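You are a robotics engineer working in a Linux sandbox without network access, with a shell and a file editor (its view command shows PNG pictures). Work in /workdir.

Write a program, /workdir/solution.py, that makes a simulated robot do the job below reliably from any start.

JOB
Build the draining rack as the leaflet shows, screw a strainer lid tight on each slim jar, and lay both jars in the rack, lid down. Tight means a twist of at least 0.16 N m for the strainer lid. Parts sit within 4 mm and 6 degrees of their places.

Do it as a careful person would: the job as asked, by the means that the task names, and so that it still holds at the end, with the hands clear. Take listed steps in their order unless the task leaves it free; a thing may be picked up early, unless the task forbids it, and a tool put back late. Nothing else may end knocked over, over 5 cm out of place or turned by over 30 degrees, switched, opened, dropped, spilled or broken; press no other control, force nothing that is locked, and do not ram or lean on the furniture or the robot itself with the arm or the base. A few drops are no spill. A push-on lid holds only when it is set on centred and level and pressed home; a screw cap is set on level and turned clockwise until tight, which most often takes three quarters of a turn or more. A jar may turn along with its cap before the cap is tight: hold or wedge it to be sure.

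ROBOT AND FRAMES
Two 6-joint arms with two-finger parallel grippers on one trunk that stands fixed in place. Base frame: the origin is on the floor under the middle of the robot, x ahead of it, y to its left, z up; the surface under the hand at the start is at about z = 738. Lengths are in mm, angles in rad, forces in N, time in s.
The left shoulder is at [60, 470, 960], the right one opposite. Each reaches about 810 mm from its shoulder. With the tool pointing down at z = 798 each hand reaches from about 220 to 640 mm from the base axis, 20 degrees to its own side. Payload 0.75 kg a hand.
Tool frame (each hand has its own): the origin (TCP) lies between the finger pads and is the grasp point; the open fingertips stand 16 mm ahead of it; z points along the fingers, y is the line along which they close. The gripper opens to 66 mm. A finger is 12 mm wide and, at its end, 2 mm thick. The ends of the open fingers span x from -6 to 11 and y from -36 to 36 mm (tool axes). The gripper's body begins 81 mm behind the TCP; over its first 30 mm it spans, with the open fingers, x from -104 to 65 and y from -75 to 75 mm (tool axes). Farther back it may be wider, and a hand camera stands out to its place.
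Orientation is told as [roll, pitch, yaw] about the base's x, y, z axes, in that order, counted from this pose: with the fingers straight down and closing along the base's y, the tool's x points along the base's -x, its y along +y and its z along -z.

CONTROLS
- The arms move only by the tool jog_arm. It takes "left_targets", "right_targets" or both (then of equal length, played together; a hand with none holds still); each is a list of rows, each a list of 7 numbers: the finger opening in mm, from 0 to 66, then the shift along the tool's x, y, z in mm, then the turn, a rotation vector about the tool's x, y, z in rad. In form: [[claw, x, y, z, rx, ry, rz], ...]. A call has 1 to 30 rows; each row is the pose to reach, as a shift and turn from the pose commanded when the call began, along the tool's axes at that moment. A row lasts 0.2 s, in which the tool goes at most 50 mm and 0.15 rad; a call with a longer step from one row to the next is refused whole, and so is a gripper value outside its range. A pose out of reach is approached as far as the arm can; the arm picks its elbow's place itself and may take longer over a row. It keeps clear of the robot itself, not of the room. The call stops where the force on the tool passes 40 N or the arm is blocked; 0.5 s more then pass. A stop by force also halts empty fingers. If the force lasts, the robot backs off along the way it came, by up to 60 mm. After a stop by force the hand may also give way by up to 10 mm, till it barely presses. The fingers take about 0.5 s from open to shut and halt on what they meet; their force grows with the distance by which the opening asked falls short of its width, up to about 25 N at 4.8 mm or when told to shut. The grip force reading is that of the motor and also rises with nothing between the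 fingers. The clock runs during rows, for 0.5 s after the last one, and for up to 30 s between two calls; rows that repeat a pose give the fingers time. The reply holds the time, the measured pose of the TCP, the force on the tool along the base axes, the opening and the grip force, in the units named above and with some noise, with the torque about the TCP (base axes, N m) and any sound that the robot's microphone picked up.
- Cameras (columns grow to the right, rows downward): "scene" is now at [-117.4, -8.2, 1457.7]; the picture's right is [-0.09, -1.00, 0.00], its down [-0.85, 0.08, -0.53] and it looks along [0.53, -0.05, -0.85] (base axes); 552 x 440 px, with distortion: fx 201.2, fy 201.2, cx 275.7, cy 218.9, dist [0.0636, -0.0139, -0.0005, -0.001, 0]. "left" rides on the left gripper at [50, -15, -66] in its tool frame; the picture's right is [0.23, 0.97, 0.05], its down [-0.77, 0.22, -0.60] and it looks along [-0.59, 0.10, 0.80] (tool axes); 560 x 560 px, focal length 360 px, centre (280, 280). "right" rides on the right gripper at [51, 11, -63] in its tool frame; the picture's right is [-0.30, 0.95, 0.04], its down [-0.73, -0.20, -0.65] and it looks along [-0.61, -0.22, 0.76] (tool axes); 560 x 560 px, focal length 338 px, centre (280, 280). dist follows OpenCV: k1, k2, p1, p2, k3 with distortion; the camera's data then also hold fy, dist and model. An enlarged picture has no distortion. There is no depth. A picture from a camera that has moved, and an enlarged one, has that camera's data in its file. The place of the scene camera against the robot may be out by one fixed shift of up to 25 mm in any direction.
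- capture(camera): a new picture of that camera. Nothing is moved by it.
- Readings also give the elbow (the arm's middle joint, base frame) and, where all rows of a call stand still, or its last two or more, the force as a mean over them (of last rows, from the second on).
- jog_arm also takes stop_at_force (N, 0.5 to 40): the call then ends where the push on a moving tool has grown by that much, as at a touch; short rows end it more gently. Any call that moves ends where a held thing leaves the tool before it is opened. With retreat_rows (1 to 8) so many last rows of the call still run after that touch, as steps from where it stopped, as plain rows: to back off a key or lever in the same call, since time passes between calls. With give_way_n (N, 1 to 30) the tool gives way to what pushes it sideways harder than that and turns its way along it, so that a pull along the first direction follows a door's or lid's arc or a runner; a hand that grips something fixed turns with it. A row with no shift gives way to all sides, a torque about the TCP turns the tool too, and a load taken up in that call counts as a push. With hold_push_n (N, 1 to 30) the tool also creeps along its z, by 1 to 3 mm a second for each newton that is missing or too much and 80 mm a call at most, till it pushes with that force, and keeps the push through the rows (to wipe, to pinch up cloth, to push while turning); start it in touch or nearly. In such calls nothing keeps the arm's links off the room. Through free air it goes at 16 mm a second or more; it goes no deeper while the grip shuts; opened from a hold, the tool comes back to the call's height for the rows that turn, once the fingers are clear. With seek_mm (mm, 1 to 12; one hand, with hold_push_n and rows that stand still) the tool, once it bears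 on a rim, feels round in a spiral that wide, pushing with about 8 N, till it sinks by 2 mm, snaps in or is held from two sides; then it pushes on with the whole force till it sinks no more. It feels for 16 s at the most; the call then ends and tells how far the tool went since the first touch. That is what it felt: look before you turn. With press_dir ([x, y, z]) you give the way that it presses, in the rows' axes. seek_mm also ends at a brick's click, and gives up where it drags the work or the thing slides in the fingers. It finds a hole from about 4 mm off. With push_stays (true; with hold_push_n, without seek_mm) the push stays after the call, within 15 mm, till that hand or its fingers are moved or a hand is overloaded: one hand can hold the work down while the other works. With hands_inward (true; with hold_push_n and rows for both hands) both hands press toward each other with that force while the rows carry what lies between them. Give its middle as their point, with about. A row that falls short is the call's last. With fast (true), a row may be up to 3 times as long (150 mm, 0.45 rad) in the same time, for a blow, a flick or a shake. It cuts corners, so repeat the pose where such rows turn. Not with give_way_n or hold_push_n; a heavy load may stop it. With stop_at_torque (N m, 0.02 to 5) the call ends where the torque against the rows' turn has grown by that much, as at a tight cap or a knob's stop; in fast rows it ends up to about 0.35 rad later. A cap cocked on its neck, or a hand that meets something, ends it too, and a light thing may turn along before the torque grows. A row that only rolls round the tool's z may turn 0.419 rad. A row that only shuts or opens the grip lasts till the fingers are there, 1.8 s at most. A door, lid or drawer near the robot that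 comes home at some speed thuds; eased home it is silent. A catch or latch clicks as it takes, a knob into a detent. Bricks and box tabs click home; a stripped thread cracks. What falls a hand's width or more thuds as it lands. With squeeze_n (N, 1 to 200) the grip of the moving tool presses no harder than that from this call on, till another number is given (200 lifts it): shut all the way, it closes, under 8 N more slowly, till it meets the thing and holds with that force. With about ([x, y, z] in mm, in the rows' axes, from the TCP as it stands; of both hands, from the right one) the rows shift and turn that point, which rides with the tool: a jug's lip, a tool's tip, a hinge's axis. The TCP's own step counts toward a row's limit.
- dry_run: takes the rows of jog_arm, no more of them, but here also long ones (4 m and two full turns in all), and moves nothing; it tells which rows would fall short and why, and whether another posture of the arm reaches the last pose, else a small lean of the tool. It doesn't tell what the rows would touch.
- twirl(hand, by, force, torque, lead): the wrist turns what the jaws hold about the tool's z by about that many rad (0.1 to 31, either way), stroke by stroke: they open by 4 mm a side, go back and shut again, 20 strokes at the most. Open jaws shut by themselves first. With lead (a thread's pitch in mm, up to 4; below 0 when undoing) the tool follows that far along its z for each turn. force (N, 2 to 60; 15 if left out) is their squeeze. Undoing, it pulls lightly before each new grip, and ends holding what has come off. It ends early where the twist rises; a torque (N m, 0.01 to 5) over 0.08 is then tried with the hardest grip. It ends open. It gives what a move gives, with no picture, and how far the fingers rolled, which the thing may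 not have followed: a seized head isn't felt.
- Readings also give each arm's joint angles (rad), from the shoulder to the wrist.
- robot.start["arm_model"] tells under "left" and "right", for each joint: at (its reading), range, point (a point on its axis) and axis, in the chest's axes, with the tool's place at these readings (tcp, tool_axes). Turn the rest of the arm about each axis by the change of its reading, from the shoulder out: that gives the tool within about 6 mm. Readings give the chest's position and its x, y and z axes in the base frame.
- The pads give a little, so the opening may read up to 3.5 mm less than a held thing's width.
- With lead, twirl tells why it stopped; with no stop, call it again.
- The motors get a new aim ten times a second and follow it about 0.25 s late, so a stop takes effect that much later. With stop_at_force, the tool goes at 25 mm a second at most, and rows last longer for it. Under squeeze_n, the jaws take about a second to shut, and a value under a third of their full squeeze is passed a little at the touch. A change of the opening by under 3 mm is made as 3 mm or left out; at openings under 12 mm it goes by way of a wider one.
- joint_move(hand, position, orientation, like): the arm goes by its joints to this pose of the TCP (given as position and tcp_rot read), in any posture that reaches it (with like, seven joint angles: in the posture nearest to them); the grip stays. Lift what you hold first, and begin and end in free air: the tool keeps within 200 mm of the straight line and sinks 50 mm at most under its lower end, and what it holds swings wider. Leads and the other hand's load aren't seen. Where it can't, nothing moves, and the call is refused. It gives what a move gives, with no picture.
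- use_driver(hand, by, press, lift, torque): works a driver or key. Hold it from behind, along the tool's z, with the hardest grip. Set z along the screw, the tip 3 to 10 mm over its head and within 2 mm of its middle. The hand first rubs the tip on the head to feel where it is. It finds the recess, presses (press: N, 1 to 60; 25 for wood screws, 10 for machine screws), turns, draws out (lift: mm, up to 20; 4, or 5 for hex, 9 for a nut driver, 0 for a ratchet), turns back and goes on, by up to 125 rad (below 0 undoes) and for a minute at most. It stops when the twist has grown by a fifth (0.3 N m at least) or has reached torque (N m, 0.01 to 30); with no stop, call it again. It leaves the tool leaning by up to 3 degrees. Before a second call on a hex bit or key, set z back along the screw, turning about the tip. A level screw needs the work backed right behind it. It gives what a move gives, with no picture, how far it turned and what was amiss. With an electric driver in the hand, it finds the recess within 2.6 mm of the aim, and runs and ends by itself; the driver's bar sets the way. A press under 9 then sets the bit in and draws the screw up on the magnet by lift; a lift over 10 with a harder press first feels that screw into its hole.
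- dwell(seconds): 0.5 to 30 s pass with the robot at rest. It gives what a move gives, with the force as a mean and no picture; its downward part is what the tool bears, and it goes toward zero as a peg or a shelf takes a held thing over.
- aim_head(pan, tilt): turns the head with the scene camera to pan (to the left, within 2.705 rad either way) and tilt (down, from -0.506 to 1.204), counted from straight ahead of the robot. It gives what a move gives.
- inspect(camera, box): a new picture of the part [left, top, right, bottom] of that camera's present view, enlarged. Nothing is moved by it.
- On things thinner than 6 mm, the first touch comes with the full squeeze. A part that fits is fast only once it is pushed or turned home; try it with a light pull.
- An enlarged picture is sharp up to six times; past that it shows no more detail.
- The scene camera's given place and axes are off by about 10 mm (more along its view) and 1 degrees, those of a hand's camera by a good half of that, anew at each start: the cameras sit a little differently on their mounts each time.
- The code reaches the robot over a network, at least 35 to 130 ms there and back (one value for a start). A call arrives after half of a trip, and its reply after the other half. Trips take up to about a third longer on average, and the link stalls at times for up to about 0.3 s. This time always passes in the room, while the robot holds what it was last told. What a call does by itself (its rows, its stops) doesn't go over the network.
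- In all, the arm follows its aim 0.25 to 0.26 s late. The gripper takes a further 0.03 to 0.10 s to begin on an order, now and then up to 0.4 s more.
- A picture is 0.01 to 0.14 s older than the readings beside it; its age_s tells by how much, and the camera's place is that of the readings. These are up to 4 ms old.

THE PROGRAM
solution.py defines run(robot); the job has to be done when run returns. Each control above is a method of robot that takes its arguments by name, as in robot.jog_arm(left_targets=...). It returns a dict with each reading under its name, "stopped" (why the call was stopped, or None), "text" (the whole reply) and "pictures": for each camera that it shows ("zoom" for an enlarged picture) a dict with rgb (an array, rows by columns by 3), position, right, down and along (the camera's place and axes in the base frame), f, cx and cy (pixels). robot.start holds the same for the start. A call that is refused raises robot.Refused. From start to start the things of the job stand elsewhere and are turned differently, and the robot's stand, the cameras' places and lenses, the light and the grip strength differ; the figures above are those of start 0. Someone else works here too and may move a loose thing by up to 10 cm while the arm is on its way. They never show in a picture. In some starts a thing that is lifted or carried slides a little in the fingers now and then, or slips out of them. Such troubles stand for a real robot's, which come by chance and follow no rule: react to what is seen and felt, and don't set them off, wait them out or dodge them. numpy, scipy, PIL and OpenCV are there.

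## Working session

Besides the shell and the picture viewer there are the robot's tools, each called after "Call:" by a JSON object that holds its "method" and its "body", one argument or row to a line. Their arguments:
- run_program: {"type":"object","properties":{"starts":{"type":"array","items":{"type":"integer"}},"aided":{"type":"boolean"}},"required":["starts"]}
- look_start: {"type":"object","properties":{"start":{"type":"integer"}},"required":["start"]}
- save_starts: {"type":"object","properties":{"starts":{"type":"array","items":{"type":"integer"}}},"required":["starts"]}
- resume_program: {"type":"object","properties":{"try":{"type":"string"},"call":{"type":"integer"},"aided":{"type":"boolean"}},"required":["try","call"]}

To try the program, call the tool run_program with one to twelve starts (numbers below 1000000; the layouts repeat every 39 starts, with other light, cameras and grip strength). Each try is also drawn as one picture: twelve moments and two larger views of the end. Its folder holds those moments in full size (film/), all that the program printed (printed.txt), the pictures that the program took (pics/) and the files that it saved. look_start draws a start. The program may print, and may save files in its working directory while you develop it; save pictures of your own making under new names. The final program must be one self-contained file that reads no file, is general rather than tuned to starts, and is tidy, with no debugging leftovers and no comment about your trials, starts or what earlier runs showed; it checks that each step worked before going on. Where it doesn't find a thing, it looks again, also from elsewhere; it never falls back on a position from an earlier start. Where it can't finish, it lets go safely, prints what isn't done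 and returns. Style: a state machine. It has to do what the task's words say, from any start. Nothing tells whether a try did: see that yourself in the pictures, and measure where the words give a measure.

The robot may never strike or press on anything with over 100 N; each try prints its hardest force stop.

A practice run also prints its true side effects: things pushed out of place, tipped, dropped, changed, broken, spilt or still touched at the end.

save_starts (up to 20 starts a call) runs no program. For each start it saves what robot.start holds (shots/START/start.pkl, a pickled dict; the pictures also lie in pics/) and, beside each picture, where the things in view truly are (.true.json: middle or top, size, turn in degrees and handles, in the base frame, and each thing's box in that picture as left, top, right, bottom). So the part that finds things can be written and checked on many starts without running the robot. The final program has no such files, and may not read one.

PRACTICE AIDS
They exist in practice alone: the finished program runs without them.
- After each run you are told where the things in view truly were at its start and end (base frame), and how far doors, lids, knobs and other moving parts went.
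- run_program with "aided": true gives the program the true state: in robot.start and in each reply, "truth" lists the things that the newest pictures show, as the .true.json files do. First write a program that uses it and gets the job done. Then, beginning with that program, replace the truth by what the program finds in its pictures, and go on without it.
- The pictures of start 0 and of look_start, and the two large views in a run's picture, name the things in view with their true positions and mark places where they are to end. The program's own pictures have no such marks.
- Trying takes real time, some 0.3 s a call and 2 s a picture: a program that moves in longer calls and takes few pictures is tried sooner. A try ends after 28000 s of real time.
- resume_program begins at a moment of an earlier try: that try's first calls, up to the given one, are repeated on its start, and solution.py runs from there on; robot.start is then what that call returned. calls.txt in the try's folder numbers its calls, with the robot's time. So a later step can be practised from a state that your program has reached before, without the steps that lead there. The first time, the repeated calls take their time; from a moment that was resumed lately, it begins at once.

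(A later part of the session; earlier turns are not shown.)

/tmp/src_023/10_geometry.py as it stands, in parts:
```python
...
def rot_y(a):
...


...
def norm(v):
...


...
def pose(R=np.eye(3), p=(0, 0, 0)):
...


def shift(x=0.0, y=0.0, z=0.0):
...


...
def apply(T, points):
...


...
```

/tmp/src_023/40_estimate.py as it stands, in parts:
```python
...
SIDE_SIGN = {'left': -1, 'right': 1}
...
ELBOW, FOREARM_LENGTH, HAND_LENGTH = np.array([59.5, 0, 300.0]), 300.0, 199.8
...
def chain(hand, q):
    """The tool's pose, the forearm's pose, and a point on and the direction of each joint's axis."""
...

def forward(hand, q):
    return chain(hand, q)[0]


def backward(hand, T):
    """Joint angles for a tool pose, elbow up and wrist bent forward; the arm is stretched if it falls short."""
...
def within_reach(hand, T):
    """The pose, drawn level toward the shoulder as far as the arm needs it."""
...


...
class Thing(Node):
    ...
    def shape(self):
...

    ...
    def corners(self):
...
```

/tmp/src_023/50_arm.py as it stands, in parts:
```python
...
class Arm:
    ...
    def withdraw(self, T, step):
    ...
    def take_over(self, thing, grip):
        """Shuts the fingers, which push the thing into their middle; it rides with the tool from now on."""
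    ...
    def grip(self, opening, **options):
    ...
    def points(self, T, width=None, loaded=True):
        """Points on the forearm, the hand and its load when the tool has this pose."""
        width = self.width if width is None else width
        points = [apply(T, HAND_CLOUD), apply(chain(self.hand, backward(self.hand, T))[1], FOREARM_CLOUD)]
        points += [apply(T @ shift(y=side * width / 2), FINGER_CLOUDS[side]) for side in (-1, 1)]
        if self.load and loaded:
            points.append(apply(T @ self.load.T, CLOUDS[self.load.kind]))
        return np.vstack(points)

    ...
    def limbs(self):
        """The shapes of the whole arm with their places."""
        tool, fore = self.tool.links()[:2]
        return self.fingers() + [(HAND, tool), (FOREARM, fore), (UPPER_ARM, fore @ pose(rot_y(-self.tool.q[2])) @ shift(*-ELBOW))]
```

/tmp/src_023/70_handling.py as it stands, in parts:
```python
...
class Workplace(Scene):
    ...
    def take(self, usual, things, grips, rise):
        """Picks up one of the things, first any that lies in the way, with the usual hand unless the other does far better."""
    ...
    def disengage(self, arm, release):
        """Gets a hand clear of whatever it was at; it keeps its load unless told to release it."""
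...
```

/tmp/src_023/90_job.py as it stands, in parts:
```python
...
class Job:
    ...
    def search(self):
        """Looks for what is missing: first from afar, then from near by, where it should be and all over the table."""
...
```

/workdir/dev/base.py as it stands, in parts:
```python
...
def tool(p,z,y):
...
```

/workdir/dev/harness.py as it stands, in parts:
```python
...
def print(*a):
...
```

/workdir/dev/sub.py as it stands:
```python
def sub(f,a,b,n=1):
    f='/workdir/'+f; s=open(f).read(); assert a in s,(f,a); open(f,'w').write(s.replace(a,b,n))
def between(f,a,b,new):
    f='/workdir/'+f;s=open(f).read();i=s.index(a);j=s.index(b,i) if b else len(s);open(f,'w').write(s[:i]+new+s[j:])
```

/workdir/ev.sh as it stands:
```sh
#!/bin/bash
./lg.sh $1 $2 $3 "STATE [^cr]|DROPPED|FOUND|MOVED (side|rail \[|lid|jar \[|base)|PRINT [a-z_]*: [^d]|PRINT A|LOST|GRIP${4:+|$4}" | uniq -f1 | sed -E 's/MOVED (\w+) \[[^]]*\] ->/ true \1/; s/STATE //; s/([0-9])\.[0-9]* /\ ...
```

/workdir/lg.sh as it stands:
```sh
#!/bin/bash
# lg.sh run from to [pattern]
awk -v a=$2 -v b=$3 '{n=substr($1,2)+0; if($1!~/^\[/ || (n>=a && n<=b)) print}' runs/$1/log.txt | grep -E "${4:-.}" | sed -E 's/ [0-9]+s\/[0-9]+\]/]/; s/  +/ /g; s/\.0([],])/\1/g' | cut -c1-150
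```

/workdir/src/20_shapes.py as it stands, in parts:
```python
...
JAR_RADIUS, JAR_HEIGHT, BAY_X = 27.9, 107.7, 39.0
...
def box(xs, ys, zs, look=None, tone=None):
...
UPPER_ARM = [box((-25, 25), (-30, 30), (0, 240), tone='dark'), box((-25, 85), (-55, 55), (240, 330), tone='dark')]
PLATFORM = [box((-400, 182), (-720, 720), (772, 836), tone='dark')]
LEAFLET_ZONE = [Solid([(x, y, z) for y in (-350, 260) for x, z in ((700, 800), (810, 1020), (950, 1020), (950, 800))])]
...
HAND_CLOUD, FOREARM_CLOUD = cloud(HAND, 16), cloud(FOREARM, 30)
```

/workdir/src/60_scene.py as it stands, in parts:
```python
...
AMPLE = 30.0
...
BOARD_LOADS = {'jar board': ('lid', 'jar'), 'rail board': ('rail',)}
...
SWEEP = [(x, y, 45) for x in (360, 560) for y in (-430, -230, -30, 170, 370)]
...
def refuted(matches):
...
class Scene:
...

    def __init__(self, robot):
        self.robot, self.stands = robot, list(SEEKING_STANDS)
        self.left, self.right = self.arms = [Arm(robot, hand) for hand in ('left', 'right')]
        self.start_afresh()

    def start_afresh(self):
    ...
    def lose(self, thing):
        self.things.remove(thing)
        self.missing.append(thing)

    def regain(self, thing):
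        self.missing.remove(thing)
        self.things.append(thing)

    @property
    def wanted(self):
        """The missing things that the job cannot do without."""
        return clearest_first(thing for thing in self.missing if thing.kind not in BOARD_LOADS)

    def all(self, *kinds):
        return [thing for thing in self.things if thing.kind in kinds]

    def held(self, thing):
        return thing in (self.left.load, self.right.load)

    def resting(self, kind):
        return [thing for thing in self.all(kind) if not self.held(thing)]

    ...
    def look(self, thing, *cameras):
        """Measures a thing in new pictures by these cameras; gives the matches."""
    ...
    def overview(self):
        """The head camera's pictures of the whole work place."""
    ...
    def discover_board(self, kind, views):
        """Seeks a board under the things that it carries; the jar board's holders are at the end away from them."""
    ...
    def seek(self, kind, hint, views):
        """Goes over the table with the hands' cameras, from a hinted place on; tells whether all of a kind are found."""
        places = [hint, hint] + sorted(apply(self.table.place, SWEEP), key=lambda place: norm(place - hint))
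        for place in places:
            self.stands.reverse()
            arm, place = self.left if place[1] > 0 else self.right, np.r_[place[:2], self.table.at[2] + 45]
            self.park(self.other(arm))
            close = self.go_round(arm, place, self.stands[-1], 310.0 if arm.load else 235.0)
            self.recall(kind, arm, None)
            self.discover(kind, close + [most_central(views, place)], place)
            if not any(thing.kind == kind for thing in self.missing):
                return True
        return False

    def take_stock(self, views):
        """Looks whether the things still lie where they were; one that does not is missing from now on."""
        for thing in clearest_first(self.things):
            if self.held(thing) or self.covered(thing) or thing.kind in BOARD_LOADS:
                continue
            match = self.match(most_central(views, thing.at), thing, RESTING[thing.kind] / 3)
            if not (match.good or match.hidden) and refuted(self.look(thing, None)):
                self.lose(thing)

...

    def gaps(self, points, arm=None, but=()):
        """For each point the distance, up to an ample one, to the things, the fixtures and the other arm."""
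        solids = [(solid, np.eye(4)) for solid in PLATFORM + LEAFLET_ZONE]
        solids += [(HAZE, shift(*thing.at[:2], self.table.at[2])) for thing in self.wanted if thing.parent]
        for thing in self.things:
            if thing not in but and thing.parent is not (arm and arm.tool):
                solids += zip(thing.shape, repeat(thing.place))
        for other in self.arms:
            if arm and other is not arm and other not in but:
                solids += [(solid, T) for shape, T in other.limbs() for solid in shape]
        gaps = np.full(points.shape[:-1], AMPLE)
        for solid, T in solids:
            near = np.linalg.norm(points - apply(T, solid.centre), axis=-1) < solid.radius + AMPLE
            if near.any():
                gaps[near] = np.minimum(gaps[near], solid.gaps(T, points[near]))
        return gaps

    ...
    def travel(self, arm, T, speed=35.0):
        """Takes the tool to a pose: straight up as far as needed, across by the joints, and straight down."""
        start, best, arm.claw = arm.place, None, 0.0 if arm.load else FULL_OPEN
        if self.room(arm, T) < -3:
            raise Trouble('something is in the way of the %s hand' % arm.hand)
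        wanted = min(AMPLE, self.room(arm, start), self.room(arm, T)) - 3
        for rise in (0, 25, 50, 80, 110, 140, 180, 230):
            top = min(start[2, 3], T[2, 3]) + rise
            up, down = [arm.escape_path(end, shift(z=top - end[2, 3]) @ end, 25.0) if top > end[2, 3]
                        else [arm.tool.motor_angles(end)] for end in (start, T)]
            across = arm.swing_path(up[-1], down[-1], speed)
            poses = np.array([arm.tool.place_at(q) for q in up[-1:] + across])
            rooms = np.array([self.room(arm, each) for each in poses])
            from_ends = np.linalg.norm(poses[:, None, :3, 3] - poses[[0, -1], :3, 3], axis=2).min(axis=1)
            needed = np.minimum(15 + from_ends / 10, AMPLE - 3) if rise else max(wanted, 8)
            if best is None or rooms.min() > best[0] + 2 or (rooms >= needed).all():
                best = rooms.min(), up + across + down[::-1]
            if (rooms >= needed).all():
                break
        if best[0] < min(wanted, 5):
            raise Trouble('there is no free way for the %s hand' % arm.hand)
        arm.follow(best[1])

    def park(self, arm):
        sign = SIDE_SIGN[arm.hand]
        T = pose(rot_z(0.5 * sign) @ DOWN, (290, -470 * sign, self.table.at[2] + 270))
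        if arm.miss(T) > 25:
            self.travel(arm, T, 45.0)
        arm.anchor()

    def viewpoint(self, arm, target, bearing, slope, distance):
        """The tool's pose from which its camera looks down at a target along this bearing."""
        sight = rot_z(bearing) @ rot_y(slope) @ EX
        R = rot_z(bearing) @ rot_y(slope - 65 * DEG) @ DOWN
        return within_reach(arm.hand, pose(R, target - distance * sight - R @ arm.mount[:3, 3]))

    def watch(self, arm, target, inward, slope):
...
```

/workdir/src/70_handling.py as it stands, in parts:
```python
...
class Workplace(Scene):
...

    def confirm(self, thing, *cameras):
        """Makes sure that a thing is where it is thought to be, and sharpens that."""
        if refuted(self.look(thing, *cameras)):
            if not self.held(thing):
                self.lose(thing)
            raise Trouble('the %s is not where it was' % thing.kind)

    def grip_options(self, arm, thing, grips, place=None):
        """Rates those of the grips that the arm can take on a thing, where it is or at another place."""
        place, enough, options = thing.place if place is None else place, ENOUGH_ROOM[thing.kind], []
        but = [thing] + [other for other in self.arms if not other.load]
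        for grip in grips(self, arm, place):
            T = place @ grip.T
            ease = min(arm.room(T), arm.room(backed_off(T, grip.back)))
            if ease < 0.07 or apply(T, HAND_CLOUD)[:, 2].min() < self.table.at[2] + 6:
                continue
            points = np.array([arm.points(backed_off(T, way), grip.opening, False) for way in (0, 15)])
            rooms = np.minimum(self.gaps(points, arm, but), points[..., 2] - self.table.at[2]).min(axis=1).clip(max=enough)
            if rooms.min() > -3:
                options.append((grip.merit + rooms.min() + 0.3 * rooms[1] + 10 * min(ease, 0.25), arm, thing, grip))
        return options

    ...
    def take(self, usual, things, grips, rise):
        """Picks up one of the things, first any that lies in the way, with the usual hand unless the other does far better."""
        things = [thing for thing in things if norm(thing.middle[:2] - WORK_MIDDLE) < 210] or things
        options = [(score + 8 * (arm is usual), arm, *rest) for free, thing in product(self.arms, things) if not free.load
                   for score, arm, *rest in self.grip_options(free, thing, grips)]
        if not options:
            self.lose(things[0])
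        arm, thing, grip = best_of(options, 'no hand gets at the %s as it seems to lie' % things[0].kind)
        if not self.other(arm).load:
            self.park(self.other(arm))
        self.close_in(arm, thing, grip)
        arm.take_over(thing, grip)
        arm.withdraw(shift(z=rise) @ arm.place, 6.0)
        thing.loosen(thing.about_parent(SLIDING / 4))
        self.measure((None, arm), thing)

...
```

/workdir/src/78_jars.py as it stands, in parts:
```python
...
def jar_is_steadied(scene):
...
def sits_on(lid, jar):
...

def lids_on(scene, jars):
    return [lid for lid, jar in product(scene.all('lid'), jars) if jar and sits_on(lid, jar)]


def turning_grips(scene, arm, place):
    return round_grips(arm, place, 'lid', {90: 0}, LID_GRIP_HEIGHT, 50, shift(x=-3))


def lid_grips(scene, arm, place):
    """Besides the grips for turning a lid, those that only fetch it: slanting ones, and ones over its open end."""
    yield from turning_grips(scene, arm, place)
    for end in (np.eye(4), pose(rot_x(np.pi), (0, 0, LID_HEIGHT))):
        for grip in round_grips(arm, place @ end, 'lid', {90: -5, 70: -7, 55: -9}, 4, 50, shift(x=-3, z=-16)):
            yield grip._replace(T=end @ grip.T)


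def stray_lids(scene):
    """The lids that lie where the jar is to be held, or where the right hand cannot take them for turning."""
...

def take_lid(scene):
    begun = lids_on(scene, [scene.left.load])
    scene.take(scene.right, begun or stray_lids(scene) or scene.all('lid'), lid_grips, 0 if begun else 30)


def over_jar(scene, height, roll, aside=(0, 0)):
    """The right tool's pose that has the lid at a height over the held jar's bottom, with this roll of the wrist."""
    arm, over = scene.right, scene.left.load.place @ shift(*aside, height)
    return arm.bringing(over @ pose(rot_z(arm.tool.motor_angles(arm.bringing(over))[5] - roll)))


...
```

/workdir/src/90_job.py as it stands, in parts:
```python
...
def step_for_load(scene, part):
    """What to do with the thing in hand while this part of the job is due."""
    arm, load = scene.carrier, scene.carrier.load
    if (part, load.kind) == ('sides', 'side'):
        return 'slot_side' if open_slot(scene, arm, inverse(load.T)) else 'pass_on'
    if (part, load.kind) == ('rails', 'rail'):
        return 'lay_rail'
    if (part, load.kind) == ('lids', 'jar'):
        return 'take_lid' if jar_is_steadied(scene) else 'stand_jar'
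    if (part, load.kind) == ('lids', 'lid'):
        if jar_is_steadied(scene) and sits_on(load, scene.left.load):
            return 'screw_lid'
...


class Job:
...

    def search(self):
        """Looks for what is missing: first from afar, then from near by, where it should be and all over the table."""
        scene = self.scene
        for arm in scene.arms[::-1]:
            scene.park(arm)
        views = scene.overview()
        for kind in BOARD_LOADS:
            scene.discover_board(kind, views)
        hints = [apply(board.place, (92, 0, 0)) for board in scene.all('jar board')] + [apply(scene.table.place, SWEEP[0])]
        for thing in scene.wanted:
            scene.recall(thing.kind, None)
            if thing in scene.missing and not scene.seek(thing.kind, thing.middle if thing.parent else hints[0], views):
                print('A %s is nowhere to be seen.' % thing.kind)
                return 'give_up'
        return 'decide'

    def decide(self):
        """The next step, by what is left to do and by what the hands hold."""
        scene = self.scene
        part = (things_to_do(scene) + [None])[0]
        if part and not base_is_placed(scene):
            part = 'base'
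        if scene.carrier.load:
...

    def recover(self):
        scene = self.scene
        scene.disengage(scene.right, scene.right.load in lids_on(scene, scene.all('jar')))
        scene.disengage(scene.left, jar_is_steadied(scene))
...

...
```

View /tmp/m.png

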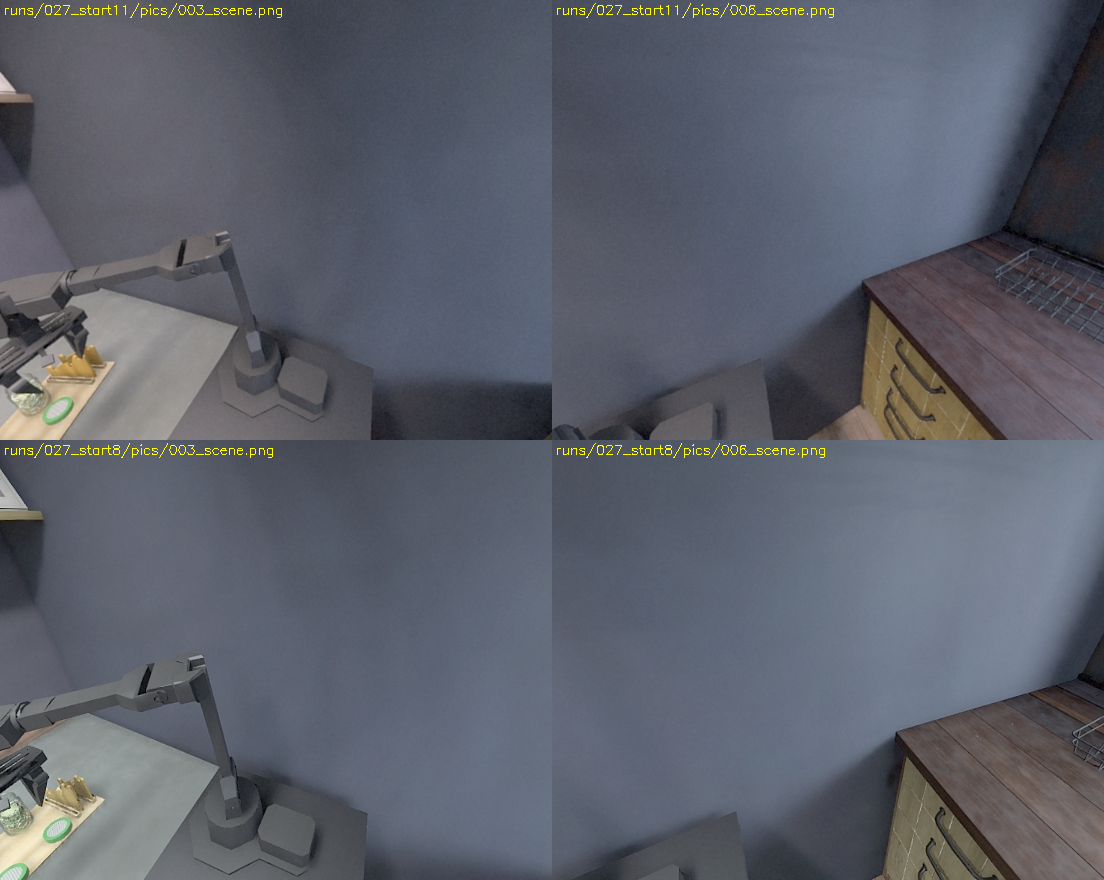

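```bash
cd /workdir && ./ev.sh 024_start47 490 530; ./py dev/rd.py 024_start47 right 508 530; ./ev.sh 024_start43 320 335;  ./py dev/rd.py 024_start43 right 324 330; ./py dev/rd.py 024_start40 right 40 56
```

```text
[498] put_jar_aside
[506]  true jar [393, -199, 804] -133 0
[506]  true lid [393, -199, 854] 119 0
[509] LOST closed jar [ 367 -221 750 ]
[509] search
[523] FOUND closed jar [ 395 -196 55] tilt 0 ev 696 sh 0.85
[523] take_jar
[523] GRIP right jar [ 631 -304 62] [ 0 0 77]
510 16 287.3 -469.9 1018.2 F 3.1 0.6 2.7 M -0.04 0.17 0.06 w 66.1 q -0.01 -0.42 2.12 0.02 1.45 -0.49 
516 21 390.1 -283.8 965.0 F -4.9 -1.1 -0.5 M -0.09 0.08 -0.01 w 66.1 q 0.5 0.11 1.75 0.04 1.28 -1.26 
518 23 236.1 -248.6 977.3 F 2.2 3.6 2.4 M -0.15 0.08 -0.05 w 66.1 q 1.04 -0.3 2.19 -0.23 1.13 1.08 
520 17 357.0 -259.6 957.8 F -4.7 -2.9 -2.0 M 0.09 -0.15 -0.03 w 66.1 q 0.63 0.15 1.73 -0.03 1.39 -0.31 
524 15 605.9 -314.3 899.4 F -5.7 -2.5 0.1 M -0.06 0.14 0.02 w 66.1 q 0.28 0.59 1.29 -0.02 0.94 0.12 
527 4 611.4 -311.8 886.9 F -3.2 -1.3 0.6 M 0.01 0.18 -0.02 w 66.1 q 0.28 0.61 1.28 -0.02 0.9 0.12 
528 3 611.1 -312.1 885.8 F -7.2 -2.6 0.5 M 0.09 -0.14 -0.03 w 66.1 q 0.28 0.62 1.28 -0.02 0.9 0.12 
[326] lay_rail
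328 21 276.1 -239.3 953.8 F -1.2 -1.6 1.1 M -0.11 0.11 0.09 w 65.5 q 0.53 -0.14 2.18 0.53 1.07 -1.54 
45 19 437.4 -390.6 965.8 F -5.1 -1.2 -1.9 M 0.01 0.0 -0.01 w 65.9 q 0.27 0.08 1.8 -0.12 1.18 1.29 
47 23 418.5 -537.2 970.4 F 2.9 -0.2 -1.0 M -0.08 -0.09 -0.03 w 65.9 q -0.25 -0.03 1.92 0.12 1.11 -1.02 
49 16 416.7 -453.0 962.9 F -1.7 0.0 0.1 M -0.02 -0.15 0.0 w 65.9 q 0.07 -0.01 1.92 -0.05 1.14 0.26 
51 12 300.5 -471.9 1014.7 F 4.8 1.0 0.4 M -0.06 -0.09 -0.05 w 65.9 q 0.02 -0.42 2.14 -0.04 1.37 -0.46 
52 24 405.5 -78.1 825.6 F -2.7 -3.3 0.9 M -0.14 0.03 0.02 w 65.9 q 0.86 0.7 1.3 -0.04 1.08 -0.56 
55 4 406.3 -80.4 810.9 F 0.5 1.9 1.6 M -0.08 0.12 -0.01 w 42.0 q 0.86 0.72 1.32 -0.04 1.04 -0.56 
56 3 405.5 -81.2 809.0 F -4.6 -5.9 0.7 M 0.15 -0.04 -0.02 w 42.0 q 0.86 0.72 1.32 -0.04 1.04 -0.56 
```

```bash
cd /workdir && ./py - <<'E'
from sub import sub, between
sub('src/20_shapes.py',"PLATFORM = [box((-400, 182), (-720, 720), (772, 836), tone='dark')]","PLATFORM = [box((-400, 182), (-620, 620), (772, 836), tone='dark')]")
sub('src/40_estimate.py','''def forward(hand, q):''','''def upper_arm(fore, q):
    return fore @ pose(rot_y(-q[2])) @ shift(*-ELBOW)


def forward(hand, q):''')
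sub('src/50_arm.py',"(UPPER_ARM, fore @ pose(rot_y(-self.tool.q[2])) @ shift(*-ELBOW))]","(UPPER_ARM, upper_arm(fore, self.tool.q))]")
sub('src/50_arm.py','''"""Points on the forearm, the hand and its load when the tool has this pose."""
        width = self.width if width is None else width
        points = [apply(T, HAND_CLOUD), apply(chain(self.hand, backward(self.hand, T))[1], FOREARM_CLOUD)]
''','''"""Points on the elbow, the forearm, the hand and its load when the tool has this pose."""
        width, q = self.width if width is None else width, backward(self.hand, T)
        fore = chain(self.hand, q)[1]
        points = [apply(T, HAND_CLOUD), apply(fore, FOREARM_CLOUD), apply(upper_arm(fore, q), UPPER_ARM[1].corners)]
''')
sub('src/60_scene.py','''    def gaps(self, points, arm=None, but=()):''','''    @property
    def breadth(self):
        """How far the arms may go to either side: a wall may stand right beside the robot or a little beyond the boards."""
        return max([575.0] + [np.abs(board.corners[:, 1]).max() + 110 for board in self.all(*BOARD_LOADS)])

    def gaps(self, points, arm=None, but=()):''')
sub('src/60_scene.py',"gaps = np.full(points.shape[:-1], AMPLE)","gaps = np.minimum(self.breadth - np.abs(points[..., 1]), AMPLE)")
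sub('src/60_scene.py',"(290, -470 * sign,","(290, -460 * sign,")
sub('src/60_scene.py','''        return within_reach(arm.hand, pose(R, target - distance * sight - R @ arm.mount[:3, 3]))
''','''        T = pose(R, target - distance * sight - R @ arm.mount[:3, 3])
        inward = [within_reach(arm.hand, shift(y=way * SIDE_SIGN[arm.hand]) @ T) for way in range(0, 300, 10)]
        return next((T for T in inward if np.abs(arm.points(T)[:, 1]).max() < self.breadth - AMPLE), inward[-1])
''')
# search: always from near by; last chance for things that are now hidden
between('src/90_job.py',"    def search","    def decide",'''    def search(self):
        """Looks for what is missing where it should be and all over the table; it may also turn out to lie under something."""
        scene = self.scene
        for arm in scene.arms[::-1]:
            scene.park(arm)
        views = scene.overview()
        for kind in BOARD_LOADS:
            scene.discover_board(kind, views)
        hints = [apply(board.place, (92, 0, 0)) for board in scene.all('jar board')] + [apply(scene.table.place, SWEEP[0])]
        for thing in scene.wanted:
            if thing in scene.missing:
                scene.seek(thing.kind, thing.middle if thing.parent else hints[0], views)
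        for thing in scene.wanted:
            for arm in scene.arms:
                scene.park(arm)
            if not thing.parent or refuted(scene.look(thing, None)):
                print('A %s is nowhere to be seen.' % thing.kind)
                return 'give_up'
            scene.regain(thing)
        return 'decide'

''')
sub('src/60_scene.py','''from a hinted place on; tells whether all of a kind are found."""''','''from a hinted place on, until all things of a kind are found."""''')
sub('src/60_scene.py','''                return True
        return False

    def take_stock''','''                break

    def take_stock''')
# grips that failed count against themselves
sub('src/70_handling.py','''    def confirm(self''','''    def __init__(self, robot):
        super().__init__(robot)
        self.tried = []  # the tool's poses in the grips since the last one that worked

    def confirm(self''')
sub('src/70_handling.py','''                options.append((grip.merit + rooms.min() + 0.3 * rooms[1] + 10 * min(ease, 0.25), arm, thing, grip))
''','''                merit = grip.merit - 5 * sum(norm((T - failed) @ (0, 0, -50, 1)) < 15 for failed in self.tried)
                options.append((merit + rooms.min() + 0.3 * rooms[1] + 10 * min(ease, 0.25), arm, thing, grip))
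''')
sub('src/70_handling.py','''        arm.take_over(thing, grip)
        arm.withdraw(shift(z=rise)''','''        self.tried.append(arm.place)
        arm.take_over(thing, grip)
        self.tried.clear()
        arm.withdraw(shift(z=rise)''')
sub('src/70_handling.py',"self.tried.append(arm.place)","self.tried.append(thing.place @ grip.T)")
# lids
between('src/78_jars.py',"def lids_on","def turning_grips",'''def lids_on(scene, jars):
    """The lids that lie on the mouths of these jars, however askew."""
    return [lid for lid, jar in product(scene.all('lid'), jars) if norm(lid.middle - apply(jar.place, JAR_HEIGHT * EZ)) < 30]


''')
between('src/78_jars.py',"def take_lid","def over_jar",'''def take_lid(scene):
    jar = scene.left.load
    begun = lids_on(scene, [jar] if jar else [])
    rise = 0 if any(sits_on(lid, jar) for lid in begun) else 30
    scene.take(scene.right, begun or stray_lids(scene) or scene.all('lid'), lid_grips, rise)


''')
sub('src/78_jars.py','''    yield from turning_grips(scene, arm, place)
''','''    if arm is scene.right:
        yield from turning_grips(scene, arm, place)
''')
sub('src/90_job.py',"scene.disengage(scene.right, scene.right.load in lids_on(scene, scene.all('jar')))","scene.disengage(scene.right, lid_is_set(scene))")
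sub('src/90_job.py',"if jar_is_steadied(scene) and sits_on(load, scene.left.load):","if lid_is_set(scene):")
sub('src/78_jars.py',"def lids_on",'''def lid_is_set(scene):
    return jar_is_steadied(scene) and scene.right.load in scene.all('lid') and sits_on(scene.right.load, scene.left.load)


def lids_on''')
E
./build.sh dev/harness.py; ./lg.sh 024_start47 498 510
```

```text
[498] STATE put_jar_aside
[500] carried jar [457, -90, 804] -> [381, -210, 809] -134.0 21
[500] carried lid [455, -90, 854] -> [370, -224, 855] 120.0 21
[501] match scene closed jar n=168 q=0.25 s=3.2 [-2.41 4.34 -1.08 0.06 -0.53 -0.11]
[501] match right closed jar n=403 q=0.19 s=1.4 [-0.17 -0.84 -0.35 0.77 -0.17 -0. ]
[501] match scene closed jar n=170 q=0.65 s=3.8 [11.25 39.2 -3.2 19.7 -6.07 -0.09]
[501] match right closed jar n=296 q=0.87 s=0.8 [ 0.8 0.19 0.35 0.01 -0.1 -0. ]
[501] match right closed jar n=298 q=0.87 s=2.9 [14.36 35.75 -3.56 18.01 -7.11 0. ]
[501] match scene closed jar n=169 q=0.65 s=2.4 [-3.21 3.43 -0.17 1.62 0.98 -0.12]
[501] SLID closed jar [12.9 38.4 -2.8 19.5 -6.4 0.2]
[505] STATE check
[506] MOVED jar [381, -210, 809] -> [393, -199, 804] -133.0 0
[506] MOVED lid [370, -224, 855] -> [393, -199, 854] 119.0 0
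[508] match scene base n=122 q=0.76 s=0.2 [0.01 0.05 0.02 0. 0. 0.03]
[508] match scene lid n=41 q=0.86 s=0.5 [ 0.03 0.06 -0.26 -0.14 -0.07 -0. ]
[508] match scene rail n=161 q=0.62 s=0.4 [ 0.03 0.17 -0.48 -0.01 0.06 0.11]
[508] match scene rail n=156 q=0.61 s=1.2 [-0.36 0.54 -1.09 0.07 0.15 -0.05]
[508] match scene rail n=94 q=0.70 s=1.7 [-0.41 0.67 -1.44 0. 0.64 0.04]
[508] match scene closed jar n=128 q=0.08 s=1.2 [1.8 1.24 0.29 0.03 0.07 0.04]
[509] match scene closed jar n=232 q=0.06 s=0.8 [ 1.42 0.32 0.07 0.02 0.03 -0.01]
[509] match scene closed jar n=221 q=0.08 s=2.1 [ 6.43 8.84 0.07 -0.07 -0.06 -0.04]
[509] REFUTED closed jar [('s', 232, 0.06)]
[509] LOST closed jar [ 367.07 -221.97 750.1 ]
[509] match scene jar n=0 q=0.00 s=0.0 [0. 0. 0. 0. 0. 0.]
[509] STATE search
```

```bash
cd /workdir && ./py - <<'E'
from sub import sub, between
sub('src/60_scene.py',"needed = np.minimum(15 + from_ends / 10, AMPLE - 3) if rise else max(wanted, 8)","needed = np.minimum(15 + from_ends / 10 if rise else max(wanted, 8) + from_ends / 3, AMPLE - 3)")
E
./build.sh dev/harness.py; rm -rf runs/02[0-6]*/pics; df -h . | tail -1
```

```text
/dev/vda        252G   19G   63G  23% /
```

Call:
{"method": "run_program", "body": {
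  "starts": [78,79,80,81,82,83,84,85,86,48,88,89],
  "aided": true
}}

```text
start 78: the program ran to its end; ended at 1095 s after 731 calls; force stops 0; side effects: none; picture: runs/028_start78/film.png
truly, at the start (base frame, mm): rack base middle [529.0, -7.0, 757.0], turned -89.0 degrees; rack rail middle [496.0, 246.0, 774.0], turned -2.0 degrees; rack rail middle [551.0, 244.0, 774.0], turned -2.0 degrees; rack rail middle [606.0, 242.0, 774.0], turned -2.0 degrees; rack side middle [546.0, -400.0, 807.0], turned 92.0 degrees; slim jar middle [590.0, -212.0, 809.0], turned -135.0 degrees; rack side middle [560.0, -434.0, 807.0], turned 92.0 degrees; slim jar middle [588.0, -316.0, 809.0], turned -58.0 degrees; strainer lid middle [486.0, -209.0, 763.0], turned -109.0 degrees; strainer lid middle [500.0, -322.0, 763.0], turned -127.0 degrees; jar board middle [555.0, -320.0, 758.0], turned -88.0 degrees; rail board middle [551.0, 244.0, 761.0], turned -92.0 degrees
truly, at the end (base frame, mm): rack base middle [292.0, -55.0, 757.0], turned 88.0 degrees; rack rail middle [328.0, -56.0, 793.0], turned -2.0 degrees; rack rail middle [274.0, -55.0, 810.0], turned -2.0 degrees; rack rail middle [239.0, -54.0, 846.0], turned 178.0 degrees; rack side middle [289.0, 36.0, 805.0], turned 88.0 degrees; slim jar middle [285.0, -15.0, 847.0], turned -117.0 degrees; rack side middle [284.0, -145.0, 805.0], turned 88.0 degrees; slim jar middle [283.0, -93.0, 847.0], turned -33.0 degrees; strainer lid middle [318.0, -94.0, 812.0], turned -49.0 degrees; jar board middle [555.0, -320.0, 758.0], turned -88.0 degrees
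draw_base: the base is not where it was
The rack is built, and both jars lie in it with their lids tight.

start 79: the program ran to its end; ended at 1016 s after 702 calls; force stops 0; side effects: none; picture: runs/028_start79/film.png
truly, at the start (base frame, mm): rack base middle [510.0, -45.0, 740.0], turned 173.0 degrees; rack rail middle [461.0, 211.0, 757.0], turned -9.0 degrees; rack rail middle [516.0, 203.0, 757.0], turned -23.0 degrees; rack rail middle [570.0, 195.0, 757.0], turned -9.0 degrees; rack side middle [492.0, -432.0, 790.0], turned 85.0 degrees; slim jar middle [536.0, -263.0, 792.0], turned -91.0 degrees; rack side middle [489.0, -477.0, 790.0], turned 85.0 degrees; slim jar middle [543.0, -384.0, 792.0], turned 131.0 degrees; strainer lid middle [450.0, -276.0, 746.0], turned 179.0 degrees; strainer lid middle [437.0, -377.0, 746.0], turned -95.0 degrees; jar board middle [498.0, -363.0, 741.0], turned -95.0 degrees; rail board middle [515.0, 203.0, 744.0], turned -99.0 degrees
truly, at the end (base frame, mm): rack base middle [301.0, -52.0, 740.0], turned 89.0 degrees; rack rail middle [283.0, -52.0, 794.0], turned 179.0 degrees; rack rail middle [337.0, -54.0, 777.0], turned -1.0 degrees; rack rail middle [248.0, -52.0, 829.0], turned -1.0 degrees; rack side middle [296.0, 38.0, 788.0], turned 89.0 degrees; slim jar middle [292.0, -91.0, 830.0], turned 13.0 degrees; rack side middle [294.0, -142.0, 788.0], turned 89.0 degrees; slim jar middle [294.0, -12.0, 830.0], turned -34.0 degrees; strainer lid middle [328.0, -91.0, 795.0], turned 29.0 degrees; strainer lid middle [329.0, -12.0, 795.0], turned 108.0 degrees; jar board middle [498.0, -363.0, 741.0], turned -95.0 degrees; rail board middle [515.0, 203.0, 744.0], turned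 -99.0 degrees
The rack is built, and both jars lie in it with their lids tight.

start 80: the program ran to its end; ended at 872 s after 622 calls; force stops 0; side effects: none; picture: runs/028_start80/film.png
truly, at the start (base frame, mm): rack base middle [437.0, -12.0, 754.0], turned 85.0 degrees; rack rail middle [453.0, 250.0, 771.0], turned -1.0 degrees; rack rail middle [508.0, 249.0, 771.0], turned -1.0 degrees; rack rail middle [563.0, 248.0, 771.0], turned 179.0 degrees; rack side middle [526.0, -356.0, 804.0], turned 95.0 degrees; slim jar middle [572.0, -197.0, 806.0], turned -105.0 degrees; rack side middle [523.0, -402.0, 804.0], turned -86.0 degrees; slim jar middle [554.0, -288.0, 806.0], turned -18.0 degrees; strainer lid middle [473.0, -232.0, 760.0], turned 76.0 degrees; strainer lid middle [478.0, -314.0, 760.0], turned -3.0 degrees; jar board middle [521.0, -303.0, 755.0], turned -91.0 degrees; rail board middle [507.0, 249.0, 758.0], turned -91.0 degrees
truly, at the end (base frame, mm): rack base middle [300.0, -46.0, 754.0], turned 91.0 degrees; rack rail middle [334.0, -46.0, 791.0], turned 1.0 degrees; rack rail middle [281.0, -47.0, 808.0], turned 1.0 degrees; rack rail middle [246.0, -47.0, 843.0], turned -179.0 degrees; rack side middle [294.0, -135.0, 802.0], turned 91.0 degrees; slim jar middle [521.0, -34.0, 772.0], turned -48.0 degrees; rack side middle [292.0, 44.0, 802.0], turned 91.0 degrees; slim jar middle [348.0, -229.0, 798.0], turned -22.0 degrees; strainer lid middle [348.0, -229.0, 848.0], turned 150.0 degrees; strainer lid middle [478.0, -314.0, 760.0], turned -3.0 degrees; jar board middle [521.0, -303.0, 755.0], turned -91.0 degrees; rail board middle [508.0, 249.0, 758.0], turned -91.0 degrees
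take_jar: no hand gets at the jar as it seems to lie
take_jar: no hand gets at the jar as it seems to lie
take_jar: no hand gets at the jar as it seems to lie
take_jar: no hand gets at the jar as it seems to lie
take_jar: no hand gets at the jar as it seems to lie
take_jar: no hand gets at the jar as it seems to lie
take_jar: no hand gets at the jar as it seems to lie
Not done: lids, jars

start 81: the program ran to its end; ended at 971 s after 666 calls; force stops 0; side effects: none; picture: runs/028_start81/film.png
truly, at the start (base frame, mm): rack base middle [534.0, -78.0, 753.0], turned 0.0 degrees; rack rail middle [484.0, 236.0, 770.0], turned -4.0 degrees; rack rail middle [539.0, 232.0, 770.0], turned -4.0 degrees; rack rail middle [594.0, 229.0, 770.0], turned -4.0 degrees; rack side middle [525.0, -392.0, 803.0], turned 98.0 degrees; slim jar middle [525.0, -228.0, 805.0], turned 97.0 degrees; rack side middle [507.0, -441.0, 803.0], turned 93.0 degrees; slim jar middle [547.0, -304.0, 805.0], turned -164.0 degrees; strainer lid middle [430.0, -250.0, 759.0], turned 166.0 degrees; strainer lid middle [456.0, -331.0, 759.0], turned -92.0 degrees; jar board middle [497.0, -340.0, 754.0], turned -83.0 degrees; rail board middle [538.0, 232.0, 757.0], turned -94.0 degrees
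truly, at the end (base frame, mm): rack base middle [300.0, -52.0, 753.0], turned 91.0 degrees; rack rail middle [335.0, -51.0, 790.0], turned 1.0 degrees; rack rail middle [281.0, -50.0, 806.0], turned 1.0 degrees; rack rail middle [247.0, -53.0, 842.0], turned 1.0 degrees; rack side middle [294.0, -142.0, 801.0], turned 91.0 degrees; slim jar middle [291.0, -12.0, 843.0], turned 8.0 degrees; rack side middle [292.0, 38.0, 801.0], turned 91.0 degrees; slim jar middle [292.0, -92.0, 844.0], turned 77.0 degrees; strainer lid middle [327.0, -92.0, 808.0], turned 53.0 degrees; strainer lid middle [326.0, -12.0, 808.0], turned 118.0 degrees; jar board middle [497.0, -340.0, 754.0], turned -83.0 degrees; rail board middle [538.0, 232.0, 757.0], turned -94.0 degrees
The rack is built, and both jars lie in it with their lids tight.

start 82: the program ran to its end; ended at 1002 s after 692 calls; force stops 0; side effects: none; picture: runs/028_start82/film.png
truly, at the start (base frame, mm): rack base middle [450.0, -3.0, 750.0], turned -77.0 degrees; rack rail middle [392.0, 263.0, 767.0], turned 9.0 degrees; rack rail middle [446.0, 272.0, 767.0], turned 9.0 degrees; rack rail middle [500.0, 280.0, 767.0], turned 9.0 degrees; rack side middle [503.0, -383.0, 799.0], turned 83.0 degrees; slim jar middle [549.0, -211.0, 802.0], turned 126.0 degrees; rack side middle [485.0, -400.0, 799.0], turned 82.0 degrees; slim jar middle [528.0, -321.0, 802.0], turned -70.0 degrees; strainer lid middle [478.0, -197.0, 756.0], turned 54.0 degrees; strainer lid middle [466.0, -289.0, 756.0], turned -106.0 degrees; jar board middle [506.0, -300.0, 751.0], turned -97.0 degrees; rail board middle [445.0, 271.0, 754.0], turned -81.0 degrees
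truly, at the end (base frame, mm): rack base middle [280.0, -51.0, 750.0], turned 93.0 degrees; rack rail middle [227.0, -55.0, 838.0], turned 3.0 degrees; rack rail middle [316.0, -51.0, 786.0], turned 3.0 degrees; rack rail middle [262.0, -54.0, 803.0], turned 3.0 degrees; rack side middle [279.0, -142.0, 797.0], turned 93.0 degrees; slim jar middle [274.0, -90.0, 840.0], turned 144.0 degrees; rack side middle [269.0, 37.0, 797.0], turned 93.0 degrees; slim jar middle [270.0, -12.0, 840.0], turned 169.0 degrees; strainer lid middle [309.0, -88.0, 804.0], turned 147.0 degrees; strainer lid middle [305.0, -10.0, 804.0], turned 127.0 degrees; rail board middle [444.0, 271.0, 754.0], turned -82.0 degrees; jar board middle [506.0, -300.0, 751.0], turned -97.0 degrees
The rack is built, and both jars lie in it with their lids tight.

start 83: the program ran to its end; ended at 1027 s after 704 calls; force stops 0; side effects: none; picture: runs/028_start83/film.png
truly, at the start (base frame, mm): rack base middle [558.0, -7.0, 744.0], turned -102.0 degrees; rack rail middle [452.0, 274.0, 761.0], turned -16.0 degrees; rack rail middle [505.0, 259.0, 761.0], turned -3.0 degrees; rack rail middle [558.0, 244.0, 761.0], turned -16.0 degrees; rack side middle [565.0, -386.0, 793.0], turned 108.0 degrees; slim jar middle [550.0, -212.0, 796.0], turned -149.0 degrees; rack side middle [569.0, -415.0, 793.0], turned 103.0 degrees; slim jar middle [596.0, -285.0, 796.0], turned -124.0 degrees; strainer lid middle [464.0, -224.0, 750.0], turned 46.0 degrees; strainer lid middle [490.0, -302.0, 750.0], turned 91.0 degrees; jar board middle [543.0, -303.0, 745.0], turned -77.0 degrees; rail board middle [504.0, 259.0, 748.0], turned -106.0 degrees
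truly, at the end (base frame, mm): rack base middle [292.0, -53.0, 744.0], turned 90.0 degrees; rack rail middle [327.0, -54.0, 780.0], turned 0.0 degrees; rack rail middle [274.0, -53.0, 797.0], turned 0.0 degrees; rack rail middle [238.0, -53.0, 832.0], turned 0.0 degrees; rack side middle [285.0, -141.0, 791.0], turned 90.0 degrees; slim jar middle [283.0, -90.0, 834.0], turned 82.0 degrees; rack side middle [286.0, 37.0, 791.0], turned 90.0 degrees; slim jar middle [283.0, -12.0, 834.0], turned -125.0 degrees; strainer lid middle [318.0, -90.0, 798.0], turned -178.0 degrees; strainer lid middle [318.0, -13.0, 798.0], turned -70.0 degrees; rail board middle [503.0, 259.0, 748.0], turned -105.0 degrees; jar board middle [543.0, -303.0, 745.0], turned -77.0 degrees
The rack is built, and both jars lie in it with their lids tight.

start 84: the program ran to its end; ended at 1027 s after 732 calls; force stops 0; side effects: none; picture: runs/028_start84/film.png
truly, at the start (base frame, mm): rack base middle [548.0, -11.0, 755.0], turned 9.0 degrees; rack rail middle [472.0, 274.0, 768.0], turned 157.0 degrees; rack rail middle [550.0, 273.0, 772.0], turned 0.0 degrees; rack rail middle [612.0, 286.0, 768.0], turned 178.0 degrees; rack side middle [586.0, -342.0, 805.0], turned 102.0 degrees; slim jar middle [612.0, -182.0, 807.0], turned -18.0 degrees; rack side middle [606.0, -365.0, 805.0], turned 111.0 degrees; slim jar middle [592.0, -259.0, 807.0], turned -173.0 degrees; strainer lid middle [507.0, -179.0, 761.0], turned 16.0 degrees; strainer lid middle [515.0, -276.0, 761.0], turned 102.0 degrees; jar board middle [572.0, -274.0, 756.0], turned -78.0 degrees; rail board middle [550.0, 273.0, 759.0], turned -90.0 degrees
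truly, at the end (base frame, mm): rack base middle [302.0, -53.0, 755.0], turned 87.0 degrees; rack rail middle [284.0, -51.0, 808.0], turned 177.0 degrees; rack rail middle [338.0, -55.0, 792.0], turned -3.0 degrees; rack rail middle [249.0, -50.0, 844.0], turned 177.0 degrees; rack side middle [300.0, 38.0, 803.0], turned 87.0 degrees; slim jar middle [296.0, -12.0, 845.0], turned 112.0 degrees; rack side middle [292.0, -142.0, 803.0], turned 87.0 degrees; slim jar middle [292.0, -91.0, 845.0], turned 96.0 degrees; strainer lid middle [327.0, -93.0, 810.0], turned -152.0 degrees; strainer lid middle [331.0, -14.0, 810.0], turned -80.0 degrees; rail board middle [560.0, 269.0, 759.0], turned -92.0 degrees; jar board middle [572.0, -274.0, 756.0], turned -79.0 degrees
slot_side: the side does not find its slot
The rack is built, and both jars lie in it with their lids tight.

start 85: the program ran to its end; ended at 1027 s after 707 calls; force stops 0; side effects: none; picture: runs/028_start85/film.png
truly, at the start (base frame, mm): rack base middle [424.0, -46.0, 741.0], turned 180.0 degrees; rack rail middle [510.0, 239.0, 758.0], turned 2.0 degrees; rack rail middle [565.0, 240.0, 758.0], turned 2.0 degrees; rack rail middle [620.0, 242.0, 758.0], turned 2.0 degrees; rack side middle [551.0, -389.0, 790.0], turned 90.0 degrees; slim jar middle [604.0, -214.0, 793.0], turned -103.0 degrees; rack side middle [551.0, -434.0, 790.0], turned 90.0 degrees; slim jar middle [589.0, -305.0, 793.0], turned -4.0 degrees; strainer lid middle [505.0, -247.0, 747.0], turned -131.0 degrees; strainer lid middle [513.0, -332.0, 747.0], turned 21.0 degrees; rail board middle [564.0, 240.0, 745.0], turned -88.0 degrees; jar board middle [551.0, -319.0, 742.0], turned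 -90.0 degrees
truly, at the end (base frame, mm): rack base middle [289.0, -58.0, 741.0], turned 91.0 degrees; rack rail middle [325.0, -58.0, 777.0], turned 1.0 degrees; rack rail middle [271.0, -60.0, 794.0], turned 1.0 degrees; rack rail middle [236.0, -61.0, 829.0], turned -179.0 degrees; rack side middle [281.0, 32.0, 788.0], turned 91.0 degrees; slim jar middle [280.0, -19.0, 830.0], turned -143.0 degrees; rack side middle [285.0, -148.0, 788.0], turned 91.0 degrees; slim jar middle [282.0, -96.0, 831.0], turned -72.0 degrees; strainer lid middle [317.0, -95.0, 795.0], turned -13.0 degrees; strainer lid middle [315.0, -18.0, 795.0], turned -6.0 degrees; jar board middle [552.0, -319.0, 742.0], turned -90.0 degrees; rail board middle [568.0, 240.0, 745.0], turned -88.0 degrees
hold_jar: the jar is not where it was
The rack is built, and both jars lie in it with their lids tight.

start 86: the program ran to its end; ended at 1039 s after 720 calls; force stops 0; side effects: none; picture: runs/028_start86/film.png
truly, at the start (base frame, mm): rack base middle [517.0, -23.0, 756.0], turned -99.0 degrees; rack rail middle [517.0, 237.0, 773.0], turned -1.0 degrees; rack rail middle [572.0, 236.0, 773.0], turned -1.0 degrees; rack rail middle [627.0, 236.0, 773.0], turned -1.0 degrees; rack side middle [577.0, -389.0, 806.0], turned 94.0 degrees; slim jar middle [606.0, -200.0, 808.0], turned -138.0 degrees; rack side middle [571.0, -421.0, 806.0], turned 91.0 degrees; slim jar middle [629.0, -307.0, 808.0], turned 150.0 degrees; strainer lid middle [506.0, -221.0, 762.0], turned 78.0 degrees; strainer lid middle [518.0, -331.0, 762.0], turned 152.0 degrees; jar board middle [570.0, -306.0, 757.0], turned -89.0 degrees; rail board middle [571.0, 236.0, 760.0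], turned -91.0 degrees
truly, at the end (base frame, mm): rack base middle [302.0, -47.0, 756.0], turned 91.0 degrees; rack rail middle [337.0, -48.0, 793.0], turned 1.0 degrees; rack rail middle [284.0, -49.0, 810.0], turned 1.0 degrees; rack rail middle [249.0, -49.0, 845.0], turned 1.0 degrees; rack side middle [297.0, -138.0, 804.0], turned 91.0 degrees; slim jar middle [294.0, -86.0, 846.0], turned 83.0 degrees; rack side middle [294.0, 43.0, 804.0], turned 91.0 degrees; slim jar middle [293.0, -9.0, 846.0], turned -59.0 degrees; strainer lid middle [330.0, -86.0, 811.0], turned 142.0 degrees; strainer lid middle [328.0, -8.0, 811.0], turned -106.0 degrees; jar board middle [570.0, -306.0, 757.0], turned -89.0 degrees; rail board middle [573.0, 236.0, 760.0], turned -91.0 degrees
The rack is built, and both jars lie in it with their lids tight.

start 48: the program ran to its end; ended at 1005 s after 706 calls; force stops 0; side effects: none; picture: runs/028_start48/film.png
truly, at the start (base frame, mm): rack base middle [545.0, -9.0, 757.0], turned -9.0 degrees; rack rail middle [470.0, 290.0, 774.0], turned -18.0 degrees; rack rail middle [522.0, 273.0, 774.0], turned -18.0 degrees; rack rail middle [574.0, 256.0, 774.0], turned -18.0 degrees; rack side middle [493.0, -368.0, 806.0], turned 81.0 degrees; slim jar middle [554.0, -223.0, 809.0], turned 28.0 degrees; rack side middle [510.0, -399.0, 806.0], turned 72.0 degrees; slim jar middle [530.0, -309.0, 809.0], turned 133.0 degrees; strainer lid middle [463.0, -189.0, 763.0], turned 101.0 degrees; strainer lid middle [453.0, -269.0, 763.0], turned 24.0 degrees; jar board middle [504.0, -299.0, 758.0], turned -99.0 degrees; rail board middle [521.0, 273.0, 761.0], turned -108.0 degrees
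truly, at the end (base frame, mm): rack base middle [297.0, -48.0, 757.0], turned 89.0 degrees; rack rail middle [333.0, -49.0, 793.0], turned -1.0 degrees; rack rail middle [279.0, -49.0, 810.0], turned -1.0 degrees; rack rail middle [244.0, -48.0, 845.0], turned -1.0 degrees; rack side middle [292.0, 42.0, 804.0], turned 89.0 degrees; slim jar middle [290.0, -8.0, 847.0], turned 80.0 degrees; rack side middle [289.0, -138.0, 804.0], turned 89.0 degrees; slim jar middle [288.0, -87.0, 847.0], turned 141.0 degrees; strainer lid middle [323.0, -87.0, 811.0], turned 98.0 degrees; strainer lid middle [325.0, -8.0, 811.0], turned 18.0 degrees; jar board middle [504.0, -299.0, 758.0], turned -99.0 degrees; rail board middle [522.0, 272.0, 761.0], turned -108.0 degrees
The rack is built, and both jars lie in it with their lids tight.

start 88: the program ran to its end; ended at 971 s after 695 calls; force stops 0; side effects: none; picture: runs/028_start88/film.png
truly, at the start (base frame, mm): rack base middle [538.0, 40.0, 756.0], turned -85.0 degrees; rack rail middle [462.0, 296.0, 773.0], turned -177.0 degrees; rack rail middle [517.0, 299.0, 773.0], turned -165.0 degrees; rack rail middle [572.0, 302.0, 773.0], turned 3.0 degrees; rack side middle [547.0, -344.0, 806.0], turned 89.0 degrees; slim jar middle [592.0, -193.0, 808.0], turned 176.0 degrees; rack side middle [525.0, -377.0, 806.0], turned 91.0 degrees; slim jar middle [580.0, -297.0, 808.0], turned 27.0 degrees; strainer lid middle [506.0, -196.0, 762.0], turned 23.0 degrees; strainer lid middle [500.0, -293.0, 762.0], turned -175.0 degrees; rail board middle [517.0, 299.0, 760.0], turned -87.0 degrees; jar board middle [548.0, -274.0, 757.0], turned -91.0 degrees
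truly, at the end (base frame, mm): rack base middle [291.0, -51.0, 756.0], turned 89.0 degrees; rack rail middle [327.0, -51.0, 793.0], turned -1.0 degrees; rack rail middle [273.0, -50.0, 810.0], turned 179.0 degrees; rack rail middle [238.0, -49.0, 845.0], turned -1.0 degrees; rack side middle [283.0, -140.0, 804.0], turned 89.0 degrees; slim jar middle [284.0, -11.0, 847.0], turned -80.0 degrees; rack side middle [286.0, 39.0, 804.0], turned 89.0 degrees; slim jar middle [282.0, -92.0, 847.0], turned -89.0 degrees; strainer lid middle [317.0, -92.0, 811.0], turned -140.0 degrees; strainer lid middle [319.0, -12.0, 811.0], turned -153.0 degrees; rail board middle [517.0, 299.0, 760.0], turned -87.0 degrees; jar board middle [548.0, -274.0, 757.0], turned -91.0 degrees
The rack is built, and both jars lie in it with their lids tight.

start 89: the program ran to its end; ended at 996 s after 685 calls; force stops 0; side effects: none; picture: runs/028_start89/film.png
truly, at the start (base frame, mm): rack base middle [450.0, 41.0, 747.0], turned -176.0 degrees; rack rail middle [477.0, 320.0, 764.0], turned 2.0 degrees; rack rail middle [532.0, 322.0, 764.0], turned 2.0 degrees; rack rail middle [587.0, 324.0, 764.0], turned 2.0 degrees; rack side middle [591.0, -292.0, 797.0], turned 111.0 degrees; slim jar middle [573.0, -92.0, 799.0], turned 177.0 degrees; rack side middle [599.0, -322.0, 797.0], turned 108.0 degrees; slim jar middle [601.0, -210.0, 799.0], turned 25.0 degrees; strainer lid middle [508.0, -129.0, 753.0], turned -107.0 degrees; strainer lid middle [530.0, -221.0, 753.0], turned -89.0 degrees; jar board middle [563.0, -213.0, 748.0], turned -72.0 degrees
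truly, at the end (base frame, mm): rack base middle [295.0, -51.0, 747.0], turned 88.0 degrees; rack rail middle [331.0, -52.0, 784.0], turned -2.0 degrees; rack rail middle [278.0, -51.0, 801.0], turned -2.0 degrees; rack rail middle [242.0, -50.0, 836.0], turned -2.0 degrees; rack side middle [287.0, -140.0, 795.0], turned 88.0 degrees; slim jar middle [286.0, -90.0, 837.0], turned 104.0 degrees; rack side middle [292.0, 39.0, 795.0], turned 88.0 degrees; slim jar middle [288.0, -11.0, 837.0], turned 82.0 degrees; strainer lid middle [324.0, -12.0, 802.0], turned 117.0 degrees; strainer lid middle [322.0, -91.0, 802.0], turned -66.0 degrees; rail board middle [530.0, 322.0, 751.0], turned -88.0 degrees
The rack is built, and both jars lie in it with their lids tight.
```

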